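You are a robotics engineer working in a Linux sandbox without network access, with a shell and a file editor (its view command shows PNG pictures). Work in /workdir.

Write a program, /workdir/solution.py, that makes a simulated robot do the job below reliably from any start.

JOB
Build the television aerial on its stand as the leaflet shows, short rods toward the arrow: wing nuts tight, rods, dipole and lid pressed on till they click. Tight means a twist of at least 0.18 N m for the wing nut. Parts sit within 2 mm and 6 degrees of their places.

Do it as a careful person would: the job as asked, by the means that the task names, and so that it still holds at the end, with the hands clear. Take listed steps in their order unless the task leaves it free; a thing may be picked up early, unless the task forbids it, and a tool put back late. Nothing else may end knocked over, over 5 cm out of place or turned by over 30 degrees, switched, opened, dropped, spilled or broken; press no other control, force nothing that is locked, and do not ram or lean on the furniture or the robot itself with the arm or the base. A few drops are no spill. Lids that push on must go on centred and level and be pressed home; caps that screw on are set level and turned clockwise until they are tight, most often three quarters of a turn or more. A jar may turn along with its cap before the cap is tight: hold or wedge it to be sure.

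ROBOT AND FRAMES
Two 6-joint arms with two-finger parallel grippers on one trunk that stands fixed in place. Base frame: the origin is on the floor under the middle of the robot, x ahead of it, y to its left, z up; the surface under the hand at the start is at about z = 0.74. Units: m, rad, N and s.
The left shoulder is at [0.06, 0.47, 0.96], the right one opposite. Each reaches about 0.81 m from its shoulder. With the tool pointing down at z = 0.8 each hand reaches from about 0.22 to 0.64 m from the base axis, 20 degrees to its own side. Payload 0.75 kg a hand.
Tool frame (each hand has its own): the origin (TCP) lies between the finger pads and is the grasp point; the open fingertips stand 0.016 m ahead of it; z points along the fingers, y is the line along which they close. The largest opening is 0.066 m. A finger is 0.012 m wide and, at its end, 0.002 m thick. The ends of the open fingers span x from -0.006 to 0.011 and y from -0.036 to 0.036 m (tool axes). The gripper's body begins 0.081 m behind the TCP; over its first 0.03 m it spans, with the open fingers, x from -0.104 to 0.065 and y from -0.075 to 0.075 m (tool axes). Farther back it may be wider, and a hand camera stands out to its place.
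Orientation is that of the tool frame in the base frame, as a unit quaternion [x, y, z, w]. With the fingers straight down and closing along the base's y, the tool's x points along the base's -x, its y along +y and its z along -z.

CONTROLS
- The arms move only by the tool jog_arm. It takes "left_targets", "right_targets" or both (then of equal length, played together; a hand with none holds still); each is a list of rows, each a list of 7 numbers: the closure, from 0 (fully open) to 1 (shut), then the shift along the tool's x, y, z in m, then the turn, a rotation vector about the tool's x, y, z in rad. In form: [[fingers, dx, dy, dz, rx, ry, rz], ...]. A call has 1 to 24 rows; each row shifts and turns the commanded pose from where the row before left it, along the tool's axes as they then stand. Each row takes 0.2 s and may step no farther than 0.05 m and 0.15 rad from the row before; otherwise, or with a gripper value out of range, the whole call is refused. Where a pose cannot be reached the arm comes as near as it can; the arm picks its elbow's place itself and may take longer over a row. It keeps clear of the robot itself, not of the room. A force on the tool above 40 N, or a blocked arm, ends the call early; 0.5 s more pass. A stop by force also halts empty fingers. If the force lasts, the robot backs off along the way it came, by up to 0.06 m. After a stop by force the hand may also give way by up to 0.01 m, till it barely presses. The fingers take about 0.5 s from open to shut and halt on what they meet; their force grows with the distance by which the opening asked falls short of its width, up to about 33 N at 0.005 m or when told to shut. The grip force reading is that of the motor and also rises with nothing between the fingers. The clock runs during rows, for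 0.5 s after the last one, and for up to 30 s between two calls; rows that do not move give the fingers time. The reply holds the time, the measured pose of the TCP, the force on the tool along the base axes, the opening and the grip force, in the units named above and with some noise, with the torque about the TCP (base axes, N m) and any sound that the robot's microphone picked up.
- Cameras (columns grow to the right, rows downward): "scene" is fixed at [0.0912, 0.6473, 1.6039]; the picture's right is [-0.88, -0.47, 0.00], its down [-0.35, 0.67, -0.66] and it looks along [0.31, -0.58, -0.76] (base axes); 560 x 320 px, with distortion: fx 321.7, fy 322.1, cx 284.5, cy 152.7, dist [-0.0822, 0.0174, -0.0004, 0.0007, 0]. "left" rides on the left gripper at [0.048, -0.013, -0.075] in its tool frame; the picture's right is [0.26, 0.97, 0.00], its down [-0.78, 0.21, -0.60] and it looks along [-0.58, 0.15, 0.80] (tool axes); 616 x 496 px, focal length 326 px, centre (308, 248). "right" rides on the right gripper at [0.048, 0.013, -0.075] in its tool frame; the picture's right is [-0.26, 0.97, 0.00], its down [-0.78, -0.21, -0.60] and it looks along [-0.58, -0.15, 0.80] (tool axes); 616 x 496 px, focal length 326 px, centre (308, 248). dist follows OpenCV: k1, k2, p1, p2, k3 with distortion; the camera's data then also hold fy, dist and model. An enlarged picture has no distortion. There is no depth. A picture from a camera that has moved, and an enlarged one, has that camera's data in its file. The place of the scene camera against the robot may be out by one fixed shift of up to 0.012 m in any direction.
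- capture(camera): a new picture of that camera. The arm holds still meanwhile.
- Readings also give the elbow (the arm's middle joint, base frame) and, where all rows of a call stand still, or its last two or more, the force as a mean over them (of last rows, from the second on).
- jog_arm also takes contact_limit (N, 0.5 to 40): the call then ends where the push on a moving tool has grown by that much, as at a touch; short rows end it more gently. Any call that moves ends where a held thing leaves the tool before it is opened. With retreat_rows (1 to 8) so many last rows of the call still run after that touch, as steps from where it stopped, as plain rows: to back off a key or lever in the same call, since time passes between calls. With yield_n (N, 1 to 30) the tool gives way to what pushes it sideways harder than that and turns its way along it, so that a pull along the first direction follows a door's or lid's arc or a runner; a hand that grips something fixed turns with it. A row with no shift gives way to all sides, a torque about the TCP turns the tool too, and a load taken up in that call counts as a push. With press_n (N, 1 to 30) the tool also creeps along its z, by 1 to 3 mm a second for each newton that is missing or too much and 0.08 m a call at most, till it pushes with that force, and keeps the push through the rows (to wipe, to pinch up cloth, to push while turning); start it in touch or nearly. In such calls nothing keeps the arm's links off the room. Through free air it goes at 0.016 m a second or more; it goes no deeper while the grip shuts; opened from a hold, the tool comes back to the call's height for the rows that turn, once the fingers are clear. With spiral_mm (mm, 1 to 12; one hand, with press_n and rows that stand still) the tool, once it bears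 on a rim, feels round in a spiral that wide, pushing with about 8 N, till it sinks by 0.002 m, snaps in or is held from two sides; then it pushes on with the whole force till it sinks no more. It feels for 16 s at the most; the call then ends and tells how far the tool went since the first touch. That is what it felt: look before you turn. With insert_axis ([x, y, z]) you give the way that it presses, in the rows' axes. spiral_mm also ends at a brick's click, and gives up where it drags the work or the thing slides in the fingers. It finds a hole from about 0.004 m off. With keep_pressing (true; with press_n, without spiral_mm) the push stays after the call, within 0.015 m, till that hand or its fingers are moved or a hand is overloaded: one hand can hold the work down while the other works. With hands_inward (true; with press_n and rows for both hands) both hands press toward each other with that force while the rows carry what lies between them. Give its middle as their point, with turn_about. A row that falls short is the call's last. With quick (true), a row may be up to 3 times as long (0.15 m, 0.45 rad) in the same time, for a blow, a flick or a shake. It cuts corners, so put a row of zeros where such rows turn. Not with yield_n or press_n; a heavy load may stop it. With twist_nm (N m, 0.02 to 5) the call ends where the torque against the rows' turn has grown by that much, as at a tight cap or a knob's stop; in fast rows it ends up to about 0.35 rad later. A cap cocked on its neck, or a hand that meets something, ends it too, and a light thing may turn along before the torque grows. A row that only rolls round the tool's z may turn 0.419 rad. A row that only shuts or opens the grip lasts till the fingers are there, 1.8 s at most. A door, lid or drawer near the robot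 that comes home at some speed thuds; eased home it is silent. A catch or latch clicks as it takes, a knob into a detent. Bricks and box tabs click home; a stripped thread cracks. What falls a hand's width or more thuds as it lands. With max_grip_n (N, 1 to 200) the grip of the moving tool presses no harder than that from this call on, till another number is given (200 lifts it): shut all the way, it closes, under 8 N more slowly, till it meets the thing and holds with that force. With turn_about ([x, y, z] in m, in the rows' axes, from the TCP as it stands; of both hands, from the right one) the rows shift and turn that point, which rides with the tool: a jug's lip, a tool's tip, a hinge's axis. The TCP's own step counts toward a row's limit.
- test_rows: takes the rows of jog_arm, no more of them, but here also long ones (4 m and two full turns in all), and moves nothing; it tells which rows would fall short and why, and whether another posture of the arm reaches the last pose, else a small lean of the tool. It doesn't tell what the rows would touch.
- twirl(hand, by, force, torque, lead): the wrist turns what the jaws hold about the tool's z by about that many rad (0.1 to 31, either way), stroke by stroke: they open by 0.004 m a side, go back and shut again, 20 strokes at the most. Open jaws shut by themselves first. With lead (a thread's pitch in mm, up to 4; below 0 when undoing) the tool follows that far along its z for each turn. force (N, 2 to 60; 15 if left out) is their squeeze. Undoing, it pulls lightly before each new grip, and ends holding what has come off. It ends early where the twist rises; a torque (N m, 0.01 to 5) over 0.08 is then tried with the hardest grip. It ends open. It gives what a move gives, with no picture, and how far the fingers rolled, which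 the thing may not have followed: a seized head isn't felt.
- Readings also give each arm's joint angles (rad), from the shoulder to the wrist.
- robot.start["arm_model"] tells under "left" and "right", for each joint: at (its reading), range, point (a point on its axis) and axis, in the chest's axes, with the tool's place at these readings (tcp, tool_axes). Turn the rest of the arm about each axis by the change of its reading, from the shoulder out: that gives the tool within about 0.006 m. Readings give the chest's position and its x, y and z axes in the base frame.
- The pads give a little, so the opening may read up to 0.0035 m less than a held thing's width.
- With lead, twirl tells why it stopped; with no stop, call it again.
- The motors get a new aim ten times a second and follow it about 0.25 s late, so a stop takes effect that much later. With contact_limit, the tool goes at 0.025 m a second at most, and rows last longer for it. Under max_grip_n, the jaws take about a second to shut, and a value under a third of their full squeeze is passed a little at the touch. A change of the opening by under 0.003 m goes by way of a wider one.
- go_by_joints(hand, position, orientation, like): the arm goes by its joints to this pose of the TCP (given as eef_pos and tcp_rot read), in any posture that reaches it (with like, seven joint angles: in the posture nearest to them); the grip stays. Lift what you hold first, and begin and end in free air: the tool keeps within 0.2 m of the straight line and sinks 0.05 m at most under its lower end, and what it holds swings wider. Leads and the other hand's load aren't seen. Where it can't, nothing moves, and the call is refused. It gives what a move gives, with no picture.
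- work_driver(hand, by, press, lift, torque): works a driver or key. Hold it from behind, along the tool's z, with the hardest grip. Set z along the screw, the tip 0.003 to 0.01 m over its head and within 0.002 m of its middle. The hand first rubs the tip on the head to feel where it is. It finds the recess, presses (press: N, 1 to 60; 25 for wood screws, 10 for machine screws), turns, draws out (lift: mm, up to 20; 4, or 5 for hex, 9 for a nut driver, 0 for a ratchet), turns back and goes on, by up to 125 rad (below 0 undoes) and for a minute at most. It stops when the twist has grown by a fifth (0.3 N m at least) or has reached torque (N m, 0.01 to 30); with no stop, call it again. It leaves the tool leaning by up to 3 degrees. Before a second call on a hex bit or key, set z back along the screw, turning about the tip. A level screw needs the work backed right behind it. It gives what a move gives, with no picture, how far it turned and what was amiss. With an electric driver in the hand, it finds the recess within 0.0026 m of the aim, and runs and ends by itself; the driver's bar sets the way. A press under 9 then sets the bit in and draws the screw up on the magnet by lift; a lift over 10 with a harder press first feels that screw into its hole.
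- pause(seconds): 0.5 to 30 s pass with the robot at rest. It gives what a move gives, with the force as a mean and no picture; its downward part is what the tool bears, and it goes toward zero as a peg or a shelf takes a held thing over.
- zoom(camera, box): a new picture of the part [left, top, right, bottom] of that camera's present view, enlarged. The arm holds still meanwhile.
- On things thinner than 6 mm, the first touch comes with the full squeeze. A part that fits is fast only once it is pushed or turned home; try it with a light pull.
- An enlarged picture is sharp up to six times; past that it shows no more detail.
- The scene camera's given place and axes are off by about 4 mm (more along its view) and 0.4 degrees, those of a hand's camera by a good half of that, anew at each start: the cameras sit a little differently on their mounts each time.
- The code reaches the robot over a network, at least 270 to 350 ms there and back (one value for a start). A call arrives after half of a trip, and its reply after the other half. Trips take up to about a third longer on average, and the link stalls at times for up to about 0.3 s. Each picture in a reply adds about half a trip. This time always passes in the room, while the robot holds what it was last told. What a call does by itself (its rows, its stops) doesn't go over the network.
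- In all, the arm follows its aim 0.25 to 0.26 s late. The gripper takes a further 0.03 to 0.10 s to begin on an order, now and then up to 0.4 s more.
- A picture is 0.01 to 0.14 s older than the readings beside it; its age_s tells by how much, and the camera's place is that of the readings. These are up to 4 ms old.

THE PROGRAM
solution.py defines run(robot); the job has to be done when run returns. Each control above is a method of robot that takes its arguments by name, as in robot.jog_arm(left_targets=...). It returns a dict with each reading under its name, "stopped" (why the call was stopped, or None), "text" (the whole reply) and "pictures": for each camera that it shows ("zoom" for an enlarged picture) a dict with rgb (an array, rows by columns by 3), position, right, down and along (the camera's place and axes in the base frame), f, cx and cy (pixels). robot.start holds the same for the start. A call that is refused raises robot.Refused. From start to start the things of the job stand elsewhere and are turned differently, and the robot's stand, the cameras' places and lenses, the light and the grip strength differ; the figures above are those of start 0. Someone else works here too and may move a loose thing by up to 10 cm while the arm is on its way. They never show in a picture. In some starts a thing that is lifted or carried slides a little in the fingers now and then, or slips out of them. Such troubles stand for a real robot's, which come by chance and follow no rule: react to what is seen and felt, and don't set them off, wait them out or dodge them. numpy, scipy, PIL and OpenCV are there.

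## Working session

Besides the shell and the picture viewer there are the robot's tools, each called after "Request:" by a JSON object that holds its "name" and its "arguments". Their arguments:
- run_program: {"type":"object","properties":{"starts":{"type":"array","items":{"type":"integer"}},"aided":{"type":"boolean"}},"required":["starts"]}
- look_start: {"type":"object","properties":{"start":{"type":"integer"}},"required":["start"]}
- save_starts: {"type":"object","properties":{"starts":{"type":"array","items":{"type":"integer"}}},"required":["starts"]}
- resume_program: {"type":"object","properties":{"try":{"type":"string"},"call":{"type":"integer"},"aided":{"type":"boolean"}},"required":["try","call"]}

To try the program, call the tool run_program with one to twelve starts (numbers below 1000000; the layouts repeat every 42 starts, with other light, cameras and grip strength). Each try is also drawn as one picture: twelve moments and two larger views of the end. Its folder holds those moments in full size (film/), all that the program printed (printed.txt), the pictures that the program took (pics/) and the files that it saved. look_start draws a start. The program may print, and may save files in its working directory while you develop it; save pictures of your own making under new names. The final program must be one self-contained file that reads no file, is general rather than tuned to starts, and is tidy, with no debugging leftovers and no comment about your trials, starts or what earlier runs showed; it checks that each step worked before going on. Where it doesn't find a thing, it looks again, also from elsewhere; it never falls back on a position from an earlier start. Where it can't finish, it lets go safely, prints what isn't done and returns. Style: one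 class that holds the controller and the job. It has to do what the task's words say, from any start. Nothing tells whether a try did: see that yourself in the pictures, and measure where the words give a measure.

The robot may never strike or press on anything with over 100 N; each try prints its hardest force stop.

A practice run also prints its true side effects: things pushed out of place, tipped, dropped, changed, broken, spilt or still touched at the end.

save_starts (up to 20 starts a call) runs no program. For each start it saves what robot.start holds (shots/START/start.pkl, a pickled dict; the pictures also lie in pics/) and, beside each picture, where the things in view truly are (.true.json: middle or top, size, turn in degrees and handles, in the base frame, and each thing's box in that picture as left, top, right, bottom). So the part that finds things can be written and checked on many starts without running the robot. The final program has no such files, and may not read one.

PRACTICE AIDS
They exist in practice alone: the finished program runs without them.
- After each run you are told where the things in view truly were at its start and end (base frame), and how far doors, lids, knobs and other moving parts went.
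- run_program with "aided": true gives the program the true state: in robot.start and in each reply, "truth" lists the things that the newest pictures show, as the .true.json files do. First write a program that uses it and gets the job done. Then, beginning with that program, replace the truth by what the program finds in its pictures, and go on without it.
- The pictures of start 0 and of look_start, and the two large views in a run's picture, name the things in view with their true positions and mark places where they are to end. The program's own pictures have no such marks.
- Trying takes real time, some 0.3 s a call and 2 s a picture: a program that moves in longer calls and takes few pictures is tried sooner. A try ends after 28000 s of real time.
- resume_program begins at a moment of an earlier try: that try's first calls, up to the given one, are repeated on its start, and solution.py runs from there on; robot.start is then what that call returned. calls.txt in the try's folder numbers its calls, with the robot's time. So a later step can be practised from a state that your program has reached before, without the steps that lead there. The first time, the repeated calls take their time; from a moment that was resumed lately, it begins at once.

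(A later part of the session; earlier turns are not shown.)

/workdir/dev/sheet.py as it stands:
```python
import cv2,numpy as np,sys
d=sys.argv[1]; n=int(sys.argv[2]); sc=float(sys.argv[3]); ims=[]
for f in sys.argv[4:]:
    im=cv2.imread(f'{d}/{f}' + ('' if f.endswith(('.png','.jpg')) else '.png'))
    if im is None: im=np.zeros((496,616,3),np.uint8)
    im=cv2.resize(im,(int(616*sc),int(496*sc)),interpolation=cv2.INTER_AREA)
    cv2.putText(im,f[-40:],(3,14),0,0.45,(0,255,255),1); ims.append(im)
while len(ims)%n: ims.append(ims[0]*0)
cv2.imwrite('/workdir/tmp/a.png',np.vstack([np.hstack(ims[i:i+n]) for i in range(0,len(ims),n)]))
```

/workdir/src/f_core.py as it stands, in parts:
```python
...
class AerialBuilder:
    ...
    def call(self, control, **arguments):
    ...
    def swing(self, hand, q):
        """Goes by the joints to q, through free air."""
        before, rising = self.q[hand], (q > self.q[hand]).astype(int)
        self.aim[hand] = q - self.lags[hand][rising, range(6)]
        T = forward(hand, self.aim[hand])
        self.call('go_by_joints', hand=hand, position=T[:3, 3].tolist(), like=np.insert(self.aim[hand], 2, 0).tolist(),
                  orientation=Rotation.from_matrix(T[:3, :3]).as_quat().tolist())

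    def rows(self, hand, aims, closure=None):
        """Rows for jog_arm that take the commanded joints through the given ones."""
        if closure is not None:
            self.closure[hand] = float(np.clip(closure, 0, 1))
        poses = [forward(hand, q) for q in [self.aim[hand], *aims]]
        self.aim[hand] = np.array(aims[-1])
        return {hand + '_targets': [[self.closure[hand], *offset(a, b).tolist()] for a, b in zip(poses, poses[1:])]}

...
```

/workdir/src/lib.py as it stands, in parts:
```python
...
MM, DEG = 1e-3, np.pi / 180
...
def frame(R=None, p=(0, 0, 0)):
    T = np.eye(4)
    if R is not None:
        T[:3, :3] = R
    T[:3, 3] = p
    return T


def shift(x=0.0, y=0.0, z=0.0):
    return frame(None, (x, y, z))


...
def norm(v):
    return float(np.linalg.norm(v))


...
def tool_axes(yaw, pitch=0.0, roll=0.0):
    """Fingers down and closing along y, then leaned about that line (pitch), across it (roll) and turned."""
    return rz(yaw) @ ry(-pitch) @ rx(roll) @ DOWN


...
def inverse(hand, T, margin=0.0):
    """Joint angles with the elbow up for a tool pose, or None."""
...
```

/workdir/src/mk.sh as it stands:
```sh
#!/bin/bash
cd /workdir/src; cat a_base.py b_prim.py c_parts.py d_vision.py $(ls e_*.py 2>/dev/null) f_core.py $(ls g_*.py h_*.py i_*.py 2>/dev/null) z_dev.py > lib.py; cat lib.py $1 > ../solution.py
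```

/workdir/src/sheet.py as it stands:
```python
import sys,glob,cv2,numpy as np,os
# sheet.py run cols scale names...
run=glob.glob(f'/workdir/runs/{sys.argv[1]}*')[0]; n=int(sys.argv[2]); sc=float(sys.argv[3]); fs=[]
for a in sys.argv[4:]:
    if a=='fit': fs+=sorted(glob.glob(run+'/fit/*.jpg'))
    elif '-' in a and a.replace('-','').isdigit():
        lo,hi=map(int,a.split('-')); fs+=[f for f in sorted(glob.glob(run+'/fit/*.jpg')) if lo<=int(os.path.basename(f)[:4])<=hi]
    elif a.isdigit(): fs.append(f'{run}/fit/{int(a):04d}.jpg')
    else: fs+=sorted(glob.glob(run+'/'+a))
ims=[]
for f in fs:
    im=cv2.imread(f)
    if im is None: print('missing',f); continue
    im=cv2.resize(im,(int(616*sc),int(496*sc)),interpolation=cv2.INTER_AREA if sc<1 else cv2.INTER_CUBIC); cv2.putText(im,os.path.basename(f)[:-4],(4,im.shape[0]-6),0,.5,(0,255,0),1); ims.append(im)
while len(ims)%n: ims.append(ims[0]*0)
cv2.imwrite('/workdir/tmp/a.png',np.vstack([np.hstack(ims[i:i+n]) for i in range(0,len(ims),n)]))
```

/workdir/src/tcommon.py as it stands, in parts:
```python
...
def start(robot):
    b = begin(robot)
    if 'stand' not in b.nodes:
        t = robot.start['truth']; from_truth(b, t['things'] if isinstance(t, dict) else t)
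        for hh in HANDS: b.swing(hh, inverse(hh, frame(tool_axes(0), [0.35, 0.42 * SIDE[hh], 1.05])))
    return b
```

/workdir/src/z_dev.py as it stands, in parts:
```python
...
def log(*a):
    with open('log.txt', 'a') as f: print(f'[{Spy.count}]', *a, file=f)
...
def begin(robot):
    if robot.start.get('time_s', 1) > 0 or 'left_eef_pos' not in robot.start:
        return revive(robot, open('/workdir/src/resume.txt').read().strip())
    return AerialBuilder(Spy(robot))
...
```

```bash
cd /workdir/runs/012_start2; cut -c1-260 log.txt; rm -f /workdir/tmp/a.png; python /workdir/src/sheet.py 012 4 0.75 fit
```

```text
[5]   fit boom ok score 0.70 odd 2.7 share 1.00 away [ 5.6  2.6 -2.2  1.3 -0.7 -3.5]
[7]   fit boom ok score 0.71 odd 1.4 share 1.00 away [-0.3 -0.6  0.   0.9 -0.1 -0.1]
[9] grasp error [ 0.  -0.2  0.8 -0.1 -0.1 -0. ]
[10] gripped F [-0.3, -0.1, 8.8] M [0.27, 0.11, 0.0] w 0.0142 33.2 lag [ 3.  0. 10.  1. -4.  3.] tool [283.5 109.5 766.6]
[11] lifted F [-0.7, -0.1, -4.3] M [-0.16, -0.12, -0.01] w 0.0142 33.0 lag [ 4. 44. 13. -2. -6.  5.] tool [283.2 109.5 805.7]
[12]   fit boom ok score 0.68 odd 2.6 share 0.82 away [ 2.2  0.1  1.   1.3 -0.1 -0. ]
[12] in hand [ 2.1  0.1  1.8  1.1  0.  -0.1] [0.2 0.4 0.3 1.4 0.2 0.2]
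[12] CHECKPOINT boom held t 16.4 cpu 3
[16]   fit boom ok score 0.72 odd 0.1 share 0.82 away [ 0.1 -0.1 -0.1 -0.2  0.  -0. ]
[16]   fit stand ok score 0.46 odd 0.9 share 0.24 away [ 0.8 -0.6  0.2  0.1 -0.1 -1.3]
[18]   fit boom ok score 0.67 odd 0.0 share 0.82 away [-0.   0.   0.   0.1  0.   0. ]
[18]   fit stand ok score 0.63 odd 0.9 share 0.39 away [-0.3  0.3 -0.8  0.   0.1 -0.1]
[20]   fit boom ok score 0.67 odd 0.0 share 0.82 away [-0. -0.  0. -0.  0.  0.]
[20]   fit stand ok score 0.55 odd 1.1 share 0.38 away [-1.6 -0.3 -0.1 -0.   0.1  0. ]
[20]    settle [ 0.1 -0.2  1.8] [-0.2 -0.2 -0.1]
[20] doubt [1.7 0.3 0.3 0.9 0.3 0.1]
[21] z 24 at [ 2.2 -0.7 23.4 -0.2  0.  -0.1] F [3.6, -2.3, 0.6] M [0.16, 0.09, 0.0] w 0.0142 32.6 lag [-2. 23. -5.  1. 10. -1.] tool [459.1 109.  874.9]
[22] z 20 at [ 1.5  0.3 22.9  0.   0.1 -0.3] F [-0.4, -3.3, -2.4] M [0.05, 0.13, 0.06] w 0.0142 33.1 lag [  6.  46. -10.   1.  16.   2.] tool [460.  109.7 874.3]
[23] z 16 at [ 2.1  0.4 21.1  0.1 -0.2 -0. ] F [-1.7, -0.6, 2.5] M [0.15, 0.11, 0.0] w 0.0142 32.5 lag [  5.  10. -10.  -0.  17.  -0.] tool [460.1 109.1 872.7]
[24] z 12 at [ 1.9  0.3 13.   0.  -0.2 -0. ] F [-0.6, -1.3, 0.9] M [0.07, 0.12, 0.07] w 0.0142 32.7 lag [ 5.  8. -4.  4.  7.  3.] tool [460.1 109.3 864.5]
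[25] z 8 at [ 1.3  0.4  8.4  0.1 -0.1 -0.1] F [-0.9, -1.8, 1.3] M [0.11, 0.13, 0.07] w 0.0142 33.2 lag [5. 7. 0. 2. 3. 3.] tool [460.2 109.9 859.9]
[26] z 4 at [ 1.2  0.4  5.2  0.2 -0.2 -0.1] F [-0.2, -1.2, 2.4] M [0.13, 0.15, 0.01] w 0.0142 32.8 lag [5. 3. 4. 2. 1. 3.] tool [460.1 110.  856.7]
[27] z 0 at [ 1.3  0.1  1.7  0.2 -0.3 -0.1] F [-0.1, -1.8, 2.8] M [0.14, 0.12, 0.01] w 0.0142 33.0 lag [5. 2. 4. 3. 2. 2.] tool [459.9 110.  853.2]
[28] z -4 at [ 1.3  0.6  0.4  0.3 -0.3 -0.1] F [-1.2, -0.7, 10.6] M [0.31, 0.15, 0.01] w 0.0142 33.0 lag [ 5. -1.  1.  2.  7. -1.] tool [460.3 110.  851.9]
[29] push 5 at [ 1.3  0.6  0.4  0.3 -0.3 -0.1] F [0.4, -2.6, 16.1] M [0.31, 0.12, 0.03] w 0.0142 32.9 lag [ 5. -6. -4.  2.  7. -1.] tool [460.3 110.  851.9]
[34]   fit stand ok score 0.51 odd 1.5 share 0.84 away [ 0.3  0.2 -0.4  0.2 -0.1 -0.1]
[34]   fit boom ok score 0.61 odd 3.3 share 0.97 away [-1.7  0.2 -0.6  1.7  0.6  0.1]
[34] placed boom [ 0.4  0.8  1.2  2.   0.3 -0. ] [0.3 0.5 0.4 1.8 0.2 0.1]
[35]    TRUTH {'name': 'aerial stand', 'centre': [0.46, 0.115, 0.803], 'yaw': -90.0, 'tilt': 0, 'foot_top_z': [0.747, 0.859]}
[35]    TRUTH {'name': 'aerial boom', 'centre': [0.461, 0.112, 0.846], 'yaw': -90.0, 'tilt': 0, 'foot_top_z': [0.832, 0.86]}
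[35] CHECKPOINT boom t 42.2 cpu 4
[39]   fit clamp ok score 0.51 odd 8.7 share 1.00 away [-1.7 -1.8  2.6 -0.1  1.  -0.6]
[41]   fit clamp ok score 0.59 odd 6.8 share 1.00 away [-0.2 -0.   0.1  0.   1.1 -0. ]
[43] grasp error [-1.8  2.6 -1.6 -0.5 -0.1  0.3]
[44] gripped F [-2.8, 1.2, 3.4] M [-0.1, -0.13, 0.03] w 0.0218 32.9 lag [ 1.  6. -5.  2.  5. -5.] tool [337.6 202.7 767.8]
[45] lifted F [-1.2, 0.8, -4.7] M [-0.09, -0.13, -0.02] w 0.0218 32.9 lag [-4. 39. 14.  2. -5. -8.] tool [338.  203.6 810.3]
[46]   fit clamp ok score 0.63 odd 3.6 share 1.00 away [ 1.7  2.3 -0.2  0.7 -0.1  0.1]
[46] in hand [ 0.5  0.2 -0.3  0.4 -0.   0.2] [0.2 0.3 0.3 0.9 0.3 0.2]
[50]   fit clamp ok score 0.57 odd 0.0 share 1.00 away [-0.  -0.1 -0.  -0.2  0.  -0. ]
[50]   fit boom ok score 0.66 odd 1.4 share 0.46 away [-1.2 -0.1  0.6  0.5 -0.  -0. ]
[50]   fit stand ok score 0.59 odd 2.4 share 0.28 away [ 1.1  0.1 -0.5  0.1 -0.1 -0.1]
[52]   fit clamp ok score 0.58 odd 0.1 share 1.00 away [-0.   0.  -0.   0.2 -0.   0. ]
[52]   fit boom ok score 0.58 odd 1.5 share 0.46 away [-0.6  0.1  0.   0.3 -0.   0. ]
[52]   fit stand ok score 0.56 odd 0.2 share 0.31 away [-0.   0.1 -0.  -0.  -0.1 -0. ]
[54]   fit clamp ok score 0.58 odd 0.1 share 1.00 away [-0.  0.  0. -0.  0.  0.]
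[54]   fit boom ok score 0.60 odd 1.1 share 0.45 away [ 0.1 -0.3  0.1  0.  -0.  -0. ]
[54]   fit stand ok score 0.59 odd 0.9 share 0.31 away [ 0.1  0.   0.1 -0.  -0.1 -0.1]
[54]    settle [ 0.3 -1.9  1. ] [-0.1 -0.3 -0.1]
[55]    settle [-0.8  1.3  1.4] [ 0.2  0.1 -0. ]
[56]    settle [ 1.7 -0.4  1.9] [-0.1 -0.1 -0.1]
[57] doubt [0.4 0.3 0.4 1.5 0.2 0.1]
[58] z 9 at [-0.   1.8 11.7  0.2 -0.3  0.1] F [-5.9, 4.2, 2.7] M [0.19, 0.1, 0.06] w 0.0218 32.8 lag [ 1.  1.  9. -0.  8. -1.] tool [460.8 123.1 872.4]
[59] z 5 at [ 1.   0.7  7.5  0.3 -0.4  0.1] F [-0.1, -1.2, 4.1] M [0.09, 0.16, 0.02] w 0.0218 32.9 lag [-2. -1.  5.  2.  3. -2.] tool [459.9 122.1 868.2]
[60] z 1 at [ 1.2  0.5  2.7  0.4 -0.3  0. ] F [-0.2, -1.5, 1.7] M [0.07, 0.2, 0.03] w 0.0218 33.0 lag [1. 2. 6. 2. 3. 1.] tool [459.9 121.9 863.3]
[61] z -3 at [ 1.2  0.3 -0.1  0.3 -0.3  0. ] F [-1.9, -0.5, 7.0] M [0.2, 0.24, 0.04] w 0.0218 33.3 lag [4. 1. 1. 1. 8. 1.] tool [459.9 121.9 860.5]
[62] push 5 at [ 1.2  0.3 -0.1  0.3 -0.3  0. ] F [-2.5, -0.3, 13.0] M [0.16, 0.18, 0.01] w 0.0218 32.7 lag [ 4. -4. -4.  1.  7.  1.] tool [459.9 121.9 860.5]
[67]   fit boom ok score 0.61 odd 0.5 share 0.52 away [-0.3 -0.   0.2  0.3  0.  -0. ]
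[67]   fit stand ok score 0.60 odd 2.3 share 0.69 away [ 0.4 -0.1  0.1 -0.   0.1 -0. ]
[67]   fit clamp ok score 0.46 odd 6.5 share 0.98 away [-2.1 -0.4  0.7  0.4  3.  -0.5]
[67] placed clamp [-0.6 -0.   0.5  0.3  2.6 -0.4] [0.3 0.3 0.5 1.7 0.5 0.2]
[68]    TRUTH {'name': 'boom clamp', 'centre': [0.461, 0.126, 0.844], 'yaw': -90.0, 'tilt': 0, 'foot_top_z': [0.838, 0.85]}
[68] CHECKPOINT clamp t 82.4 cpu 6
[72]   fit nut 3 ok score 0.58 odd 0.8 share 1.00 away [-1.3  0.6 -0.1 -0.2 -0.6 -0.2]
[74]   fit nut 3 ok score 0.57 odd 0.9 share 1.00 away [ 0.3 -0.2 -0.4  0.  -0.2 -0. ]
[76] grasp error [ 1.9 -1.1 -6.8  0.3  0.6 -1.1]
[77] gripped F [-9.6, 3.9, 18.6] M [-0.13, -0.33, 0.19] w 0.0301 33.4 lag [ -5. -12.   2.   6.   9.  11.] tool [415.3 374.1 772.6]
[78] lifted F [0.0, -0.1, -3.6] M [-0.04, -0.13, 0.01] w 0.0302 33.2 lag [-2. 38. 12.  1. -4. -5.] tool [415.5 373.9 815.1]
[79]   fit nut 3 ok score 0.49 odd 19.3 share 0.97 away [ 3.   1.2  1.   0.8 -7.7  1.3]
[79] in hand [ 2.3 -1.7 -2.2 -7.5  1.3  0.3] [0.3 0.3 0.5 0.5 0.6 0.4]
[79] CHECKPOINT nut held t 99.6 cpu 7
[83]   fit nut 3 ok score 0.53 odd 1.0 share 0.99 away [ 0.1  0.2 -0.1  0.3 -1.  -0.2]
[83]   fit boom ok score 0.66 odd 27.0 share 0.26 away [ 1.8 -0.6  0.8 -3.4 -0.9 -2.3]
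[83]   fit clamp ok score 0.50 odd 4.6 share 0.52 away [ 0.7 -0.  -0.  -0.6  0.2 -0.2]
[83]   fit stand BAD score 0.22 odd 1.2 share 0.46 away [ 0.   0.6  0.1  0.2 -0.1  0.1]
[85]   fit nut 3 ok score 0.49 odd 0.2 share 0.99 away [-0.   0.  -0.1 -0.1 -0.1  0. ]
[85]   fit boom ok score 0.74 odd 3.3 share 0.26 away [ 0.  -0.5 -0.5 -0.3  0.3 -0.1]
[85]   fit clamp ok score 0.49 odd 15.2 share 0.47 away [ 0.2  0.  -0.1  2.  -0.7 -0. ]
[85]   fit stand ok score 0.27 odd 14.4 share 0.30 away [-2.3  0.9  0.8  0.2  1.2 -0.5]
[87]   fit nut 3 ok score 0.49 odd 0.1 share 0.99 away [ 0.  -0.   0.  -0.1 -0.1 -0. ]
[87]   fit boom ok score 0.73 odd 0.8 share 0.28 away [ 0.2  0.   0.1 -0.1 -0.  -0. ]
[87]   fit clamp ok score 0.60 odd 5.5 share 0.43 away [-0.1  0.   0.1  0.8 -0.3  0. ]
[87]   fit stand ok score 0.28 odd 3.4 share 0.28 away [-0.1  0.2  0.1 -0.1 -0.2 -0. ]
[87]    settle [-4.1  0.8 -2.8] [-0.5 -0.8  0. ]
[88]    settle [ 0.3 -0.5 -3.7] [-0.2 -0.2  0.1]
[88] doubt [0.3 0.2 0.4 0.3 0.4 0.2]
[89] z 6 at [ 0.3 -1.   5.9 -0.1 -0.1  0.3] F [-0.6, 1.1, 7.8] M [0.12, 0.21, -0.04] w 0.0301 33.0 lag [-2. -2. -2. -2.  5.  3.] tool [462.1 102.2 883.7]
[90] z 2 at [ 0.2 -2.6  5.6 -0.5 -0.1  0.4] F [1.8, -0.9, 10.6] M [0.18, 0.2, 0.05] w 0.0301 32.8 lag [-1. -6. -8. -0.  8.  5.] tool [462.7 100.9 883.4]
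[91] z -2 at [-0.8 -6.   2.9 -1.4 -0.2  0.3] F [6.2, -6.5, 13.5] M [0.05, 0.17, 0.0] w 0.0298 32.9 lag [ 3. -9. -6.  9. -5.  4.] tool [463.2  97.8 880.7]
[92] push 5 at [-3.9 -3.6 -3.5 -0.8  0.1 -0.1] F [3.6, -6.1, 12.9] M [0.0, 0.09, 0.0] w 0.0297 33.2 lag [  7. -11.   6.  11. -13.  -2.] tool [459.6  98.1 874.3]
[93]    TRUTH {'name': 'wing nut', 'centre': [0.542, 0.171, 0.756], 'yaw': -105.0, 'tilt': 0, 'foot_top_z': [0.747, 0.766]}
[93]    TRUTH {'name': 'wing nut', 'centre': [0.588, 0.338, 0.756], 'yaw': 28.0, 'tilt': 0, 'foot_top_z': [0.747, 0.766]}
[93]    TRUTH {'name': 'wing nut', 'centre': [0.459, 0.097, 0.862], 'yaw': 23.0, 'tilt': 29, 'foot_top_z': [0.848, 0.875]}
[93] CHECKPOINT nut set t 116.2 cpu 8
[94]    reply twirl the grip shut on nothing ['fingers rolled: 1.03', 'strokes: 1', 'stopped: the grip shut on nothing']
[94] twirled F [3.8, -3.7, 1.6] M [0.11, 0.09, -0.04] w 0.0134 14.0 lag [   -1.    14.   -15.     9.    19. -1454.] tool [462.  103.1 866.9]
[95]    TRUTH {'name': 'wing nut', 'centre': [0.542, 0.171, 0.756], 'yaw': -105.0, 'tilt': 0, 'foot_top_z': [0.747, 0.766]}
[95]    TRUTH {'name': 'wing nut', 'centre': [0.588, 0.338, 0.756], 'yaw': 28.0, 'tilt': 0, 'foot_top_z': [0.747, 0.766]}
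[95]    TRUTH {'name': 'wing nut', 'centre': [0.458, 0.1, 0.86], 'yaw': 10.0, 'tilt': 1, 'foot_top_z': [0.85, 0.869]}
[97]    reply twirl None ['fingers rolled: 5.986', 'strokes: 7']
[97] twirled F [-2.9, 1.6, -1.2] M [-0.07, -0.08, 0.03] w 0.0632 0.2 lag [    7.     4.   -14.    10.    27. -5748.] tool [456.  100.2 873. ]
[98]    TRUTH {'name': 'wing nut', 'centre': [0.542, 0.171, 0.756], 'yaw': -105.0, 'tilt': 0, 'foot_top_z': [0.747, 0.766]}
[98]    TRUTH {'name': 'wing nut', 'centre': [0.588, 0.338, 0.756], 'yaw': 28.0, 'tilt': 0, 'foot_top_z': [0.747, 0.766]}
[98]    TRUTH {'name': 'wing nut', 'centre': [0.458, 0.1, 0.865], 'yaw': 146.0, 'tilt': 0, 'foot_top_z': [0.856, 0.875]}
```

View /workdir/tmp/a.png

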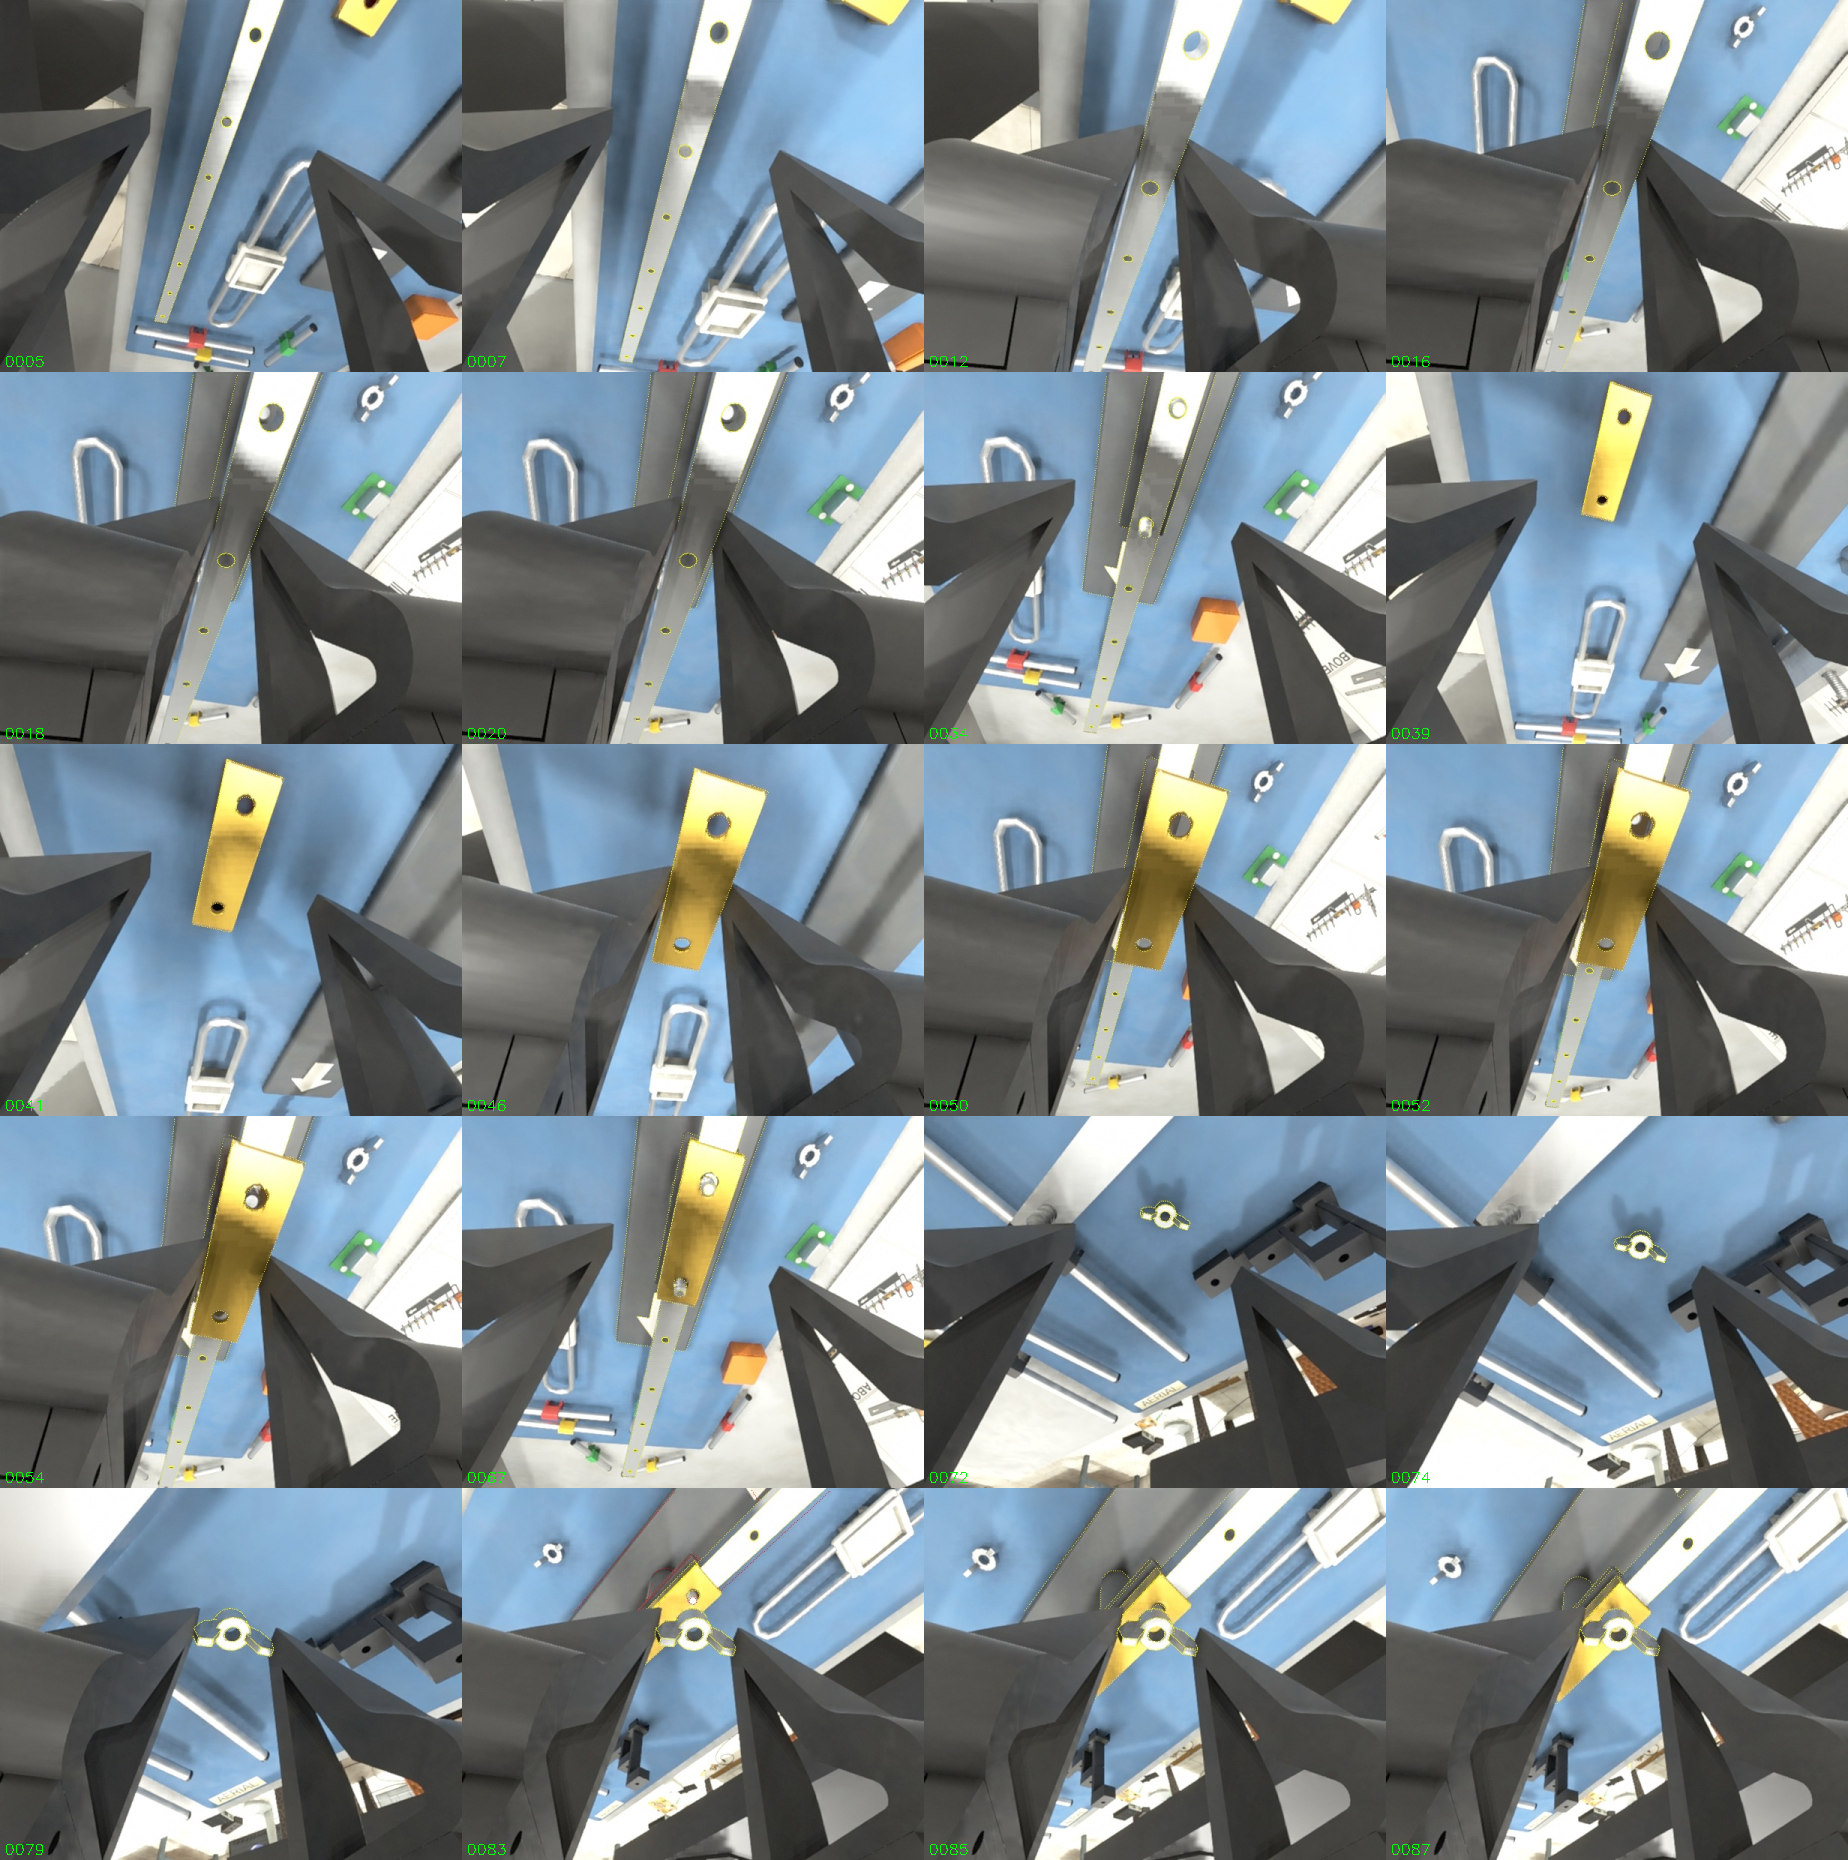

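```bash
cd /workdir/src && cat > t3.py <<'EOF'
def which(robot):
    for n in range(20):
        s=pickle.load(open(f'/workdir/shots/{n}/start.pkl','rb'))
        if np.abs(s['pictures']['scene']['position']-np.array(robot.start['pictures']['scene']['position'])).max()<1e-6: return n
def run(robot):
    b = begin(robot); h = 'left'; n = which(robot); out = []
    T0 = frame(tool_axes(-0.3, 0.15), [0.46, 0.12, 0.94]); b.swing(h, inverse(h, T0))
    def to(z0, z1, k, tail=0, **o):
        zs = list(np.linspace(z0, z1, k + 1)[1:]) + [z1] * tail
        b.call('jog_arm', **b.rows(h, [inverse(h, shift(z=z * MM) @ T0) for z in zs]), **o)
    def curve(zs, **o): b.call('jog_arm', **b.rows(h, [inverse(h, shift(z=z * MM) @ T0) for z in zs]), **o)
    modes = {1: ['one', 'four'], 2: ['twenty', 'ease'], 3: ['limit', 'slowtail'], 4: ['tiny', 'zero']}[n]
    for mode in modes:
        for rep in range(10):
            to(0, 45, 2); to(45, 15, 3); out.append((mode, 'top', b.q[h] - b.aim[h], b.reply))
            if mode == 'one': to(15, 0, 1)
            if mode == 'four': to(15, 0, 4)
            if mode == 'twenty': to(15, 0, 20)
            if mode == 'ease': curve(15 * (1 - np.linspace(0, 1, 9)[1:]) ** 3)
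            if mode == 'limit': to(15, 0, 2, contact_limit=15)
            if mode == 'slowtail': to(15, 0, 3, 8)
            if mode == 'tiny':
                to(15, 0, 3); out.append((mode, 'pre', b.q[h] - b.aim[h], b.reply)); curve([0.02, 0] * 4)
            if mode == 'zero':
                to(15, 0, 3); out.append((mode, 'pre', b.q[h] - b.aim[h], b.reply)); curve([0] * 8)
            out.append((mode, 'end', b.q[h] - b.aim[h], b.reply))
    pickle.dump(out, open('log.pkl', 'wb'))
EOF
./mk.sh t3.py
```

```text
(no output)
```

Request:
{"name": "run_program", "arguments": {"starts": [1,2,3,4]}}

```text
start 1: the program ran to its end; ended at 84 s after 61 calls; force stops 0; side effects: none; picture: runs/013_start1/film.png
truly, at the start (base frame, m): aerial stand middle [0.51, 0.015, 0.803], turned -90.0 degrees; aerial boom middle [0.335, 0.013, 0.761], turned -90.0 degrees; boom clamp middle [0.49, 0.24, 0.753], turned -161.0 degrees; reflector bracket middle [0.405, 0.23, 0.793], turned -90.0 degrees; balun board middle [0.623, -0.064, 0.757], turned -87.0 degrees; wing nut middle [0.584, 0.257, 0.756], turned 63.0 degrees; wing nut middle [0.592, 0.043, 0.756], turned -69.0 degrees; wing nut middle [0.633, 0.119, 0.756], turned 167.0 degrees; folded dipole middle [0.405, -0.13, 0.761], turned 0.0 degrees; dipole lid middle [0.55, -0.252, 0.759], turned 134.0 degrees; reflector rod middle [0.44, 0.486, 0.747], turned 92.0 degrees; reflector rod middle [0.495, 0.388, 0.758], turned -90.0 degrees; reflector rod middle [0.495, 0.341, 0.758], turned -90.0 degrees; long director rod middle [0.39, -0.311, 0.758], turned -90.0 degrees; long director rod middle [0.547, -0.448, 0.751], turned -128.0 degrees; medium director rod middle [0.39, -0.358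, 0.758], turned -90.0 degrees
truly, at the end (base frame, m): aerial stand middle [0.51, 0.015, 0.803], turned -90.0 degrees; aerial boom middle [0.335, 0.013, 0.761], turned -90.0 degrees; boom clamp middle [0.49, 0.24, 0.753], turned -161.0 degrees; reflector bracket middle [0.405, 0.23, 0.793], turned -90.0 degrees; balun board middle [0.623, -0.064, 0.757], turned -87.0 degrees; wing nut middle [0.584, 0.257, 0.756], turned 63.0 degrees; wing nut middle [0.592, 0.043, 0.756], turned -69.0 degrees; wing nut middle [0.633, 0.119, 0.756], turned 167.0 degrees; folded dipole middle [0.405, -0.13, 0.761], turned 0.0 degrees; dipole lid middle [0.55, -0.252, 0.759], turned 134.0 degrees; reflector rod middle [0.44, 0.486, 0.747], turned 92.0 degrees; reflector rod middle [0.495, 0.388, 0.758], turned -90.0 degrees; reflector rod middle [0.495, 0.341, 0.758], turned -90.0 degrees; long director rod middle [0.39, -0.311, 0.758], turned -90.0 degrees; long director rod middle [0.547, -0.448, 0.751], turned -128.0 degrees; medium director rod middle [0.39, -0.358, 0.758], turned -90.0 degrees

start 2: the program ran to its end; ended at 129 s after 61 calls; force stops 0; side effects: none; picture: runs/013_start2/film.png
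truly, at the start (base frame, m): aerial stand middle [0.46, 0.115, 0.803], turned -90.0 degrees; aerial boom middle [0.285, 0.113, 0.761], turned -90.0 degrees; boom clamp middle [0.337, 0.207, 0.753], turned -95.0 degrees; reflector bracket middle [0.355, 0.33, 0.793], turned -90.0 degrees; balun board middle [0.585, 0.104, 0.757], turned -14.0 degrees; wing nut middle [0.542, 0.171, 0.756], turned -105.0 degrees; wing nut middle [0.588, 0.338, 0.756], turned 28.0 degrees; wing nut middle [0.416, 0.372, 0.756], turned 33.0 degrees; folded dipole middle [0.355, -0.03, 0.761], turned 0.0 degrees; dipole lid middle [0.578, -0.057, 0.759], turned -175.0 degrees; reflector rod middle [0.406, 0.58, 0.751], turned -90.0 degrees; reflector rod middle [0.466, 0.525, 0.758], turned 96.0 degrees; reflector rod middle [0.445, 0.441, 0.758], turned -90.0 degrees; long director rod middle [0.34, -0.211, 0.758], turned -90.0 degrees; long director rod middle [0.614, -0.214, 0.751], turned -3.0 degrees; medium director rod middle [0.36, -0.251, 0.758], turned -94.0 degrees
truly, at the end (base frame, m): aerial stand middle [0.46, 0.115, 0.803], turned -90.0 degrees; aerial boom middle [0.285, 0.113, 0.761], turned -90.0 degrees; boom clamp middle [0.337, 0.207, 0.753], turned -95.0 degrees; reflector bracket middle [0.355, 0.33, 0.793], turned -90.0 degrees; balun board middle [0.585, 0.104, 0.757], turned -14.0 degrees; wing nut middle [0.542, 0.171, 0.756], turned -105.0 degrees; wing nut middle [0.588, 0.338, 0.756], turned 28.0 degrees; wing nut middle [0.416, 0.372, 0.756], turned 33.0 degrees; folded dipole middle [0.355, -0.03, 0.761], turned 0.0 degrees; dipole lid middle [0.578, -0.057, 0.759], turned -175.0 degrees; reflector rod middle [0.406, 0.58, 0.751], turned -90.0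 degrees; reflector rod middle [0.466, 0.525, 0.758], turned 96.0 degrees; reflector rod middle [0.445, 0.441, 0.758], turned -90.0 degrees; long director rod middle [0.34, -0.211, 0.758], turned -90.0 degrees; long director rod middle [0.614, -0.214, 0.751], turned -3.0 degrees; medium director rod middle [0.36, -0.251, 0.758], turned -94.0 degrees

start 3: the program ran to its end; ended at 100 s after 61 calls; force stops 0; side effects: none; picture: runs/013_start3/film.png
truly, at the start (base frame, m): aerial stand middle [0.46, 0.015, 0.803], turned -90.0 degrees; aerial boom middle [0.285, 0.013, 0.761], turned -90.0 degrees; boom clamp middle [0.355, 0.09, 0.753], turned -90.0 degrees; reflector bracket middle [0.355, 0.23, 0.793], turned -90.0 degrees; balun board middle [0.582, -0.206, 0.757], turned -100.0 degrees; wing nut middle [0.486, 0.292, 0.756], turned 89.0 degrees; wing nut middle [0.595, 0.178, 0.756], turned -116.0 degrees; wing nut middle [0.534, -0.047, 0.756], turned -32.0 degrees; folded dipole middle [0.357, -0.098, 0.761], turned 7.0 degrees; dipole lid middle [0.551, -0.133, 0.759], turned 150.0 degrees; reflector rod middle [0.445, 0.435, 0.758], turned -90.0 degrees; reflector rod middle [0.469, 0.378, 0.758], turned -89.0 degrees; reflector rod middle [0.445, 0.341, 0.758], turned -90.0 degrees; long director rod middle [0.434, -0.272, 0.758], turned -88.0 degrees; long director rod middle [0.51, -0.38, 0.758], turned 108.0 degrees; medium director rod middle [0.34, -0.358, 0.758], turned -90.0 degrees
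truly, at the end (base frame, m): aerial stand middle [0.46, 0.015, 0.803], turned -90.0 degrees; aerial boom middle [0.285, 0.013, 0.761], turned -90.0 degrees; boom clamp middle [0.355, 0.09, 0.753], turned -90.0 degrees; reflector bracket middle [0.355, 0.23, 0.793], turned -90.0 degrees; balun board middle [0.582, -0.206, 0.757], turned -100.0 degrees; wing nut middle [0.486, 0.292, 0.756], turned 89.0 degrees; wing nut middle [0.595, 0.178, 0.756], turned -116.0 degrees; wing nut middle [0.534, -0.047, 0.756], turned -32.0 degrees; folded dipole middle [0.357, -0.098, 0.761], turned 7.0 degrees; dipole lid middle [0.551, -0.133, 0.759], turned 150.0 degrees; reflector rod middle [0.445, 0.435, 0.758], turned -90.0 degrees; reflector rod middle [0.469, 0.378, 0.758], turned -89.0 degrees; reflector rod middle [0.445, 0.341, 0.758], turned -90.0 degrees; long director rod middle [0.434, -0.272, 0.758], turned -88.0 degrees; long director rod middle [0.51, -0.38, 0.758], turned 108.0 degrees; medium director rod middle [0.34, -0.358, 0.758], turned -90.0 degrees

start 4: the program ran to its end; ended at 132 s after 81 calls; force stops 0; side effects: none; picture: runs/013_start4/film.png
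truly, at the start (base frame, m): aerial stand middle [0.51, 0.065, 0.803], turned -90.0 degrees; aerial boom middle [0.335, 0.063, 0.761], turned -90.0 degrees; boom clamp middle [0.597, 0.108, 0.753], turned -81.0 degrees; reflector bracket middle [0.405, 0.28, 0.793], turned -90.0 degrees; balun board middle [0.494, -0.489, 0.75], turned 91.0 degrees; wing nut middle [0.429, 0.092, 0.756], turned -143.0 degrees; wing nut middle [0.636, 0.25, 0.756], turned 37.0 degrees; folded dipole middle [0.405, -0.08, 0.761], turned 0.0 degrees; dipole lid middle [0.615, -0.047, 0.759], turned -155.0 degrees; reflector rod middle [0.495, 0.485, 0.758], turned -90.0 degrees; reflector rod middle [0.495, 0.438, 0.758], turned -90.0 degrees; reflector rod middle [0.427, 0.535, 0.751], turned 91.0 degrees; long director rod middle [0.39, -0.261, 0.758], turned -90.0 degrees; long director rod middle [0.644, -0.373, 0.758], turned -41.0 degrees; medium director rod middle [0.482, -0.306, 0.758], turned 81.0 degrees; medium director rod middle [0.371, -0.469, 0.751], turned 86.0 degrees
truly, at the end (base frame, m): aerial stand middle [0.51, 0.065, 0.803], turned -90.0 degrees; aerial boom middle [0.335, 0.063, 0.761], turned -90.0 degrees; boom clamp middle [0.597, 0.108, 0.753], turned -81.0 degrees; reflector bracket middle [0.405, 0.28, 0.793], turned -90.0 degrees; balun board middle [0.494, -0.489, 0.75], turned 91.0 degrees; wing nut middle [0.429, 0.092, 0.756], turned -143.0 degrees; wing nut middle [0.636, 0.25, 0.756], turned 37.0 degrees; folded dipole middle [0.405, -0.08, 0.761], turned 0.0 degrees; dipole lid middle [0.615, -0.047, 0.759], turned -155.0 degrees; reflector rod middle [0.495, 0.485, 0.758], turned -90.0 degrees; reflector rod middle [0.495, 0.438,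 0.758], turned -90.0 degrees; reflector rod middle [0.427, 0.535, 0.751], turned 91.0 degrees; long director rod middle [0.39, -0.261, 0.758], turned -90.0 degrees; long director rod middle [0.644, -0.373, 0.758], turned -41.0 degrees; medium director rod middle [0.482, -0.306, 0.758], turned 81.0 degrees; medium director rod middle [0.371, -0.469, 0.751], turned 86.0 degrees
```

```bash
cd /workdir; python - <<'EOF'
import pickle,glob,numpy as np
np.set_printoptions(precision=1,suppress=True,linewidth=200)
r=np.array([.4,-.35,0]);r/=np.linalg.norm(r);t=np.array([-r[1],r[0],0]);B=np.array([r,t,[0,0,1]])
for f in sorted(glob.glob('runs/013*/log.pkl')):
    o=pickle.load(open(f,'rb'))
    for m in dict.fromkeys(x[0] for x in o):
        for tag in ('top','pre','end'):
            X=[x for x in o if x[0]==m and x[1]==tag]
            if not X: continue
            P=(np.array([x[3]['left_eef_pos'] for x in X])-[.46,.12,.94])@B.T*1e3; L=np.array([x[2] for x in X])*1e3
            print(f'{m:9s}',tag,'mean',P.mean(0),'sd',P.std(0),'lag',L.mean(0),'sd',L.std(0), 'r',P[:,0] if tag!='top' else '')
EOF
```

```text
one       top mean [-0.4  0.3  7.2] sd [0.8 0.3 1. ] lag [-2.  17.3 -5.2  4.2  7.3 -5.2] sd [0.8 2.6 5.  0.7 2.3 0.6] r 
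one       end mean [-0.   0.2 -3.2] sd [0.8 0.3 1.1] lag [-2.4  9.5 -6.5  5.5  6.9 -7.5] sd [0.8 3.2 5.6 0.5 2.8 0.7] r [-1.2 -0.4 -0.3 -0.8 -0.5 -0.1  0.6 -0.3  1.9  0.8]
four      top mean [-0.6  0.4  3.3] sd [0.5 0.3 1. ] lag [-1.1 22.9 -1.7  0.9  3.6 -4.1] sd [0.8 0.4 3.6 0.9 2.7 0.9] r 
four      end mean [-0.3  0.4 -7. ] sd [0.6 0.4 1. ] lag [-1.4 14.5 -2.8  2.1  3.3 -4.6] sd [0.8 0.6 4.  0.4 2.4 1.1] r [ 0.5 -0.4  0.8 -0.5 -0.4 -0.2 -0.6 -0.5 -1.1 -0.9]
twenty    top mean [-0.3  0.5  9.5] sd [0.8 0.5 2. ] lag [ -1.3  18.7 -15.3   1.4  18.8  -4.5] sd [0.7 2.1 9.9 1.4 8.6 2. ] r 
twenty    end mean [-0.1  0.5 -1.3] sd [0.5 0.4 1.8] lag [ -1.5  12.  -17.4   1.8  20.7  -4.4] sd [0.7 2.1 9.6 1.4 9.6 1.1] r [-0.7 -0.6 -0.1 -0.4 -0.5  0.7 -0.2  0.4 -0.2  0.6]
ease      top mean [ 0.9  0.9 12. ] sd [0.7 0.8 1.6] lag [ -1.6  23.6 -32.    0.3  31.8  -5.2] sd [1.4 1.1 5.3 0.4 3.1 1.7] r 
ease      end mean [ 0.7  0.8 -0.3] sd [0.5 0.4 0.9] lag [ -1.7  16.5 -28.9   1.1  30.2  -5.3] sd [0.9 1.1 2.8 0.3 1.8 1. ] r [-0.5  0.8  0.6  0.5  0.4  0.6  0.8  1.6  0.7  1. ]
limit     top mean [-0.7  0.4  7.3] sd [0.4 0.2 1.3] lag [ 0.8 16.1 -3.1 -3.8  6.7  0.1] sd [0.3 2.7 2.9 0.4 1.5 0.7] r 
limit     end mean [-0.6  0.2 -3.6] sd [0.6 0.2 1. ] lag [ 0.8  8.7 -3.4 -2.9  6.5 -0.2] sd [0.3 2.2 3.2 0.3 1.2 0.7] r [-1.5 -1.  -1.4 -0.4  0.1 -0.8 -1.2  0.1 -0.1  0. ]
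slowtail  top mean [0.8 0.6 5.9] sd [0.5 0.3 0.7] lag [  0.2  24.1 -12.1  -3.5   9.3  -1.5] sd [0.5 2.8 3.7 0.2 1.7 1.2] r 
slowtail  end mean [ 1.2  0.5 -5. ] sd [0.6 0.3 0.6] lag [  0.1  17.1 -13.4  -3.    8.9  -1.5] sd [0.5 2.7 4.2 0.4 1.7 0.4] r [0.2 0.2 1.  1.7 1.  1.4 1.4 1.2 2.2 1.7]
tiny      top mean [-0.   0.7  5.3] sd [0.6 0.2 1.8] lag [-1.3 23.  -8.5  0.1  8.9 -4.3] sd [0.3 2.9 3.9 0.4 2.3 0.9] r 
tiny      pre mean [ 0.1  0.5 -5.2] sd [0.7 0.2 1.2] lag [-1.3 14.9 -9.1  1.   8.8 -4. ] sd [0.4 1.5 4.7 0.5 2.5 1.1] r [ 0.3 -0.7 -0.7 -0.5 -0.8  0.5  1.2  0.2  1.2  0.9]
tiny      end mean [-0.2  0.5 -6.1] sd [0.7 0.2 1.2] lag [-1.3 15.  -8.3  1.   8.3 -4. ] sd [0.4 1.4 5.2 0.5 2.8 1.1] r [-0.  -1.2 -1.  -1.  -0.9  0.1  0.9 -0.3  0.7  0.5]
zero      top mean [1.5 1.  5.8] sd [0.6 0.3 1.3] lag [ -1.8  29.2 -20.9   0.1  15.3  -4.6] sd [0.6 1.4 4.  0.3 2.4 1.4] r 
zero      pre mean [ 1.9  0.9 -4.5] sd [0.8 0.2 1. ] lag [ -1.8  20.6 -21.1   0.7  14.1  -6.4] sd [0.5 1.7 5.5 0.4 2.7 1. ] r [1.3 1.  2.3 1.5 1.1 1.4 2.1 2.3 2.2 3.9]
zero      end mean [ 1.6  0.9 -5.5] sd [0.8 0.3 1.1] lag [ -1.9  20.6 -19.9   0.7  13.4  -6.5] sd [0.5 1.6 5.6 0.3 2.9 1. ] r [1.  0.8 1.9 0.9 1.  0.8 1.7 1.8 2.1 3.5]
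```

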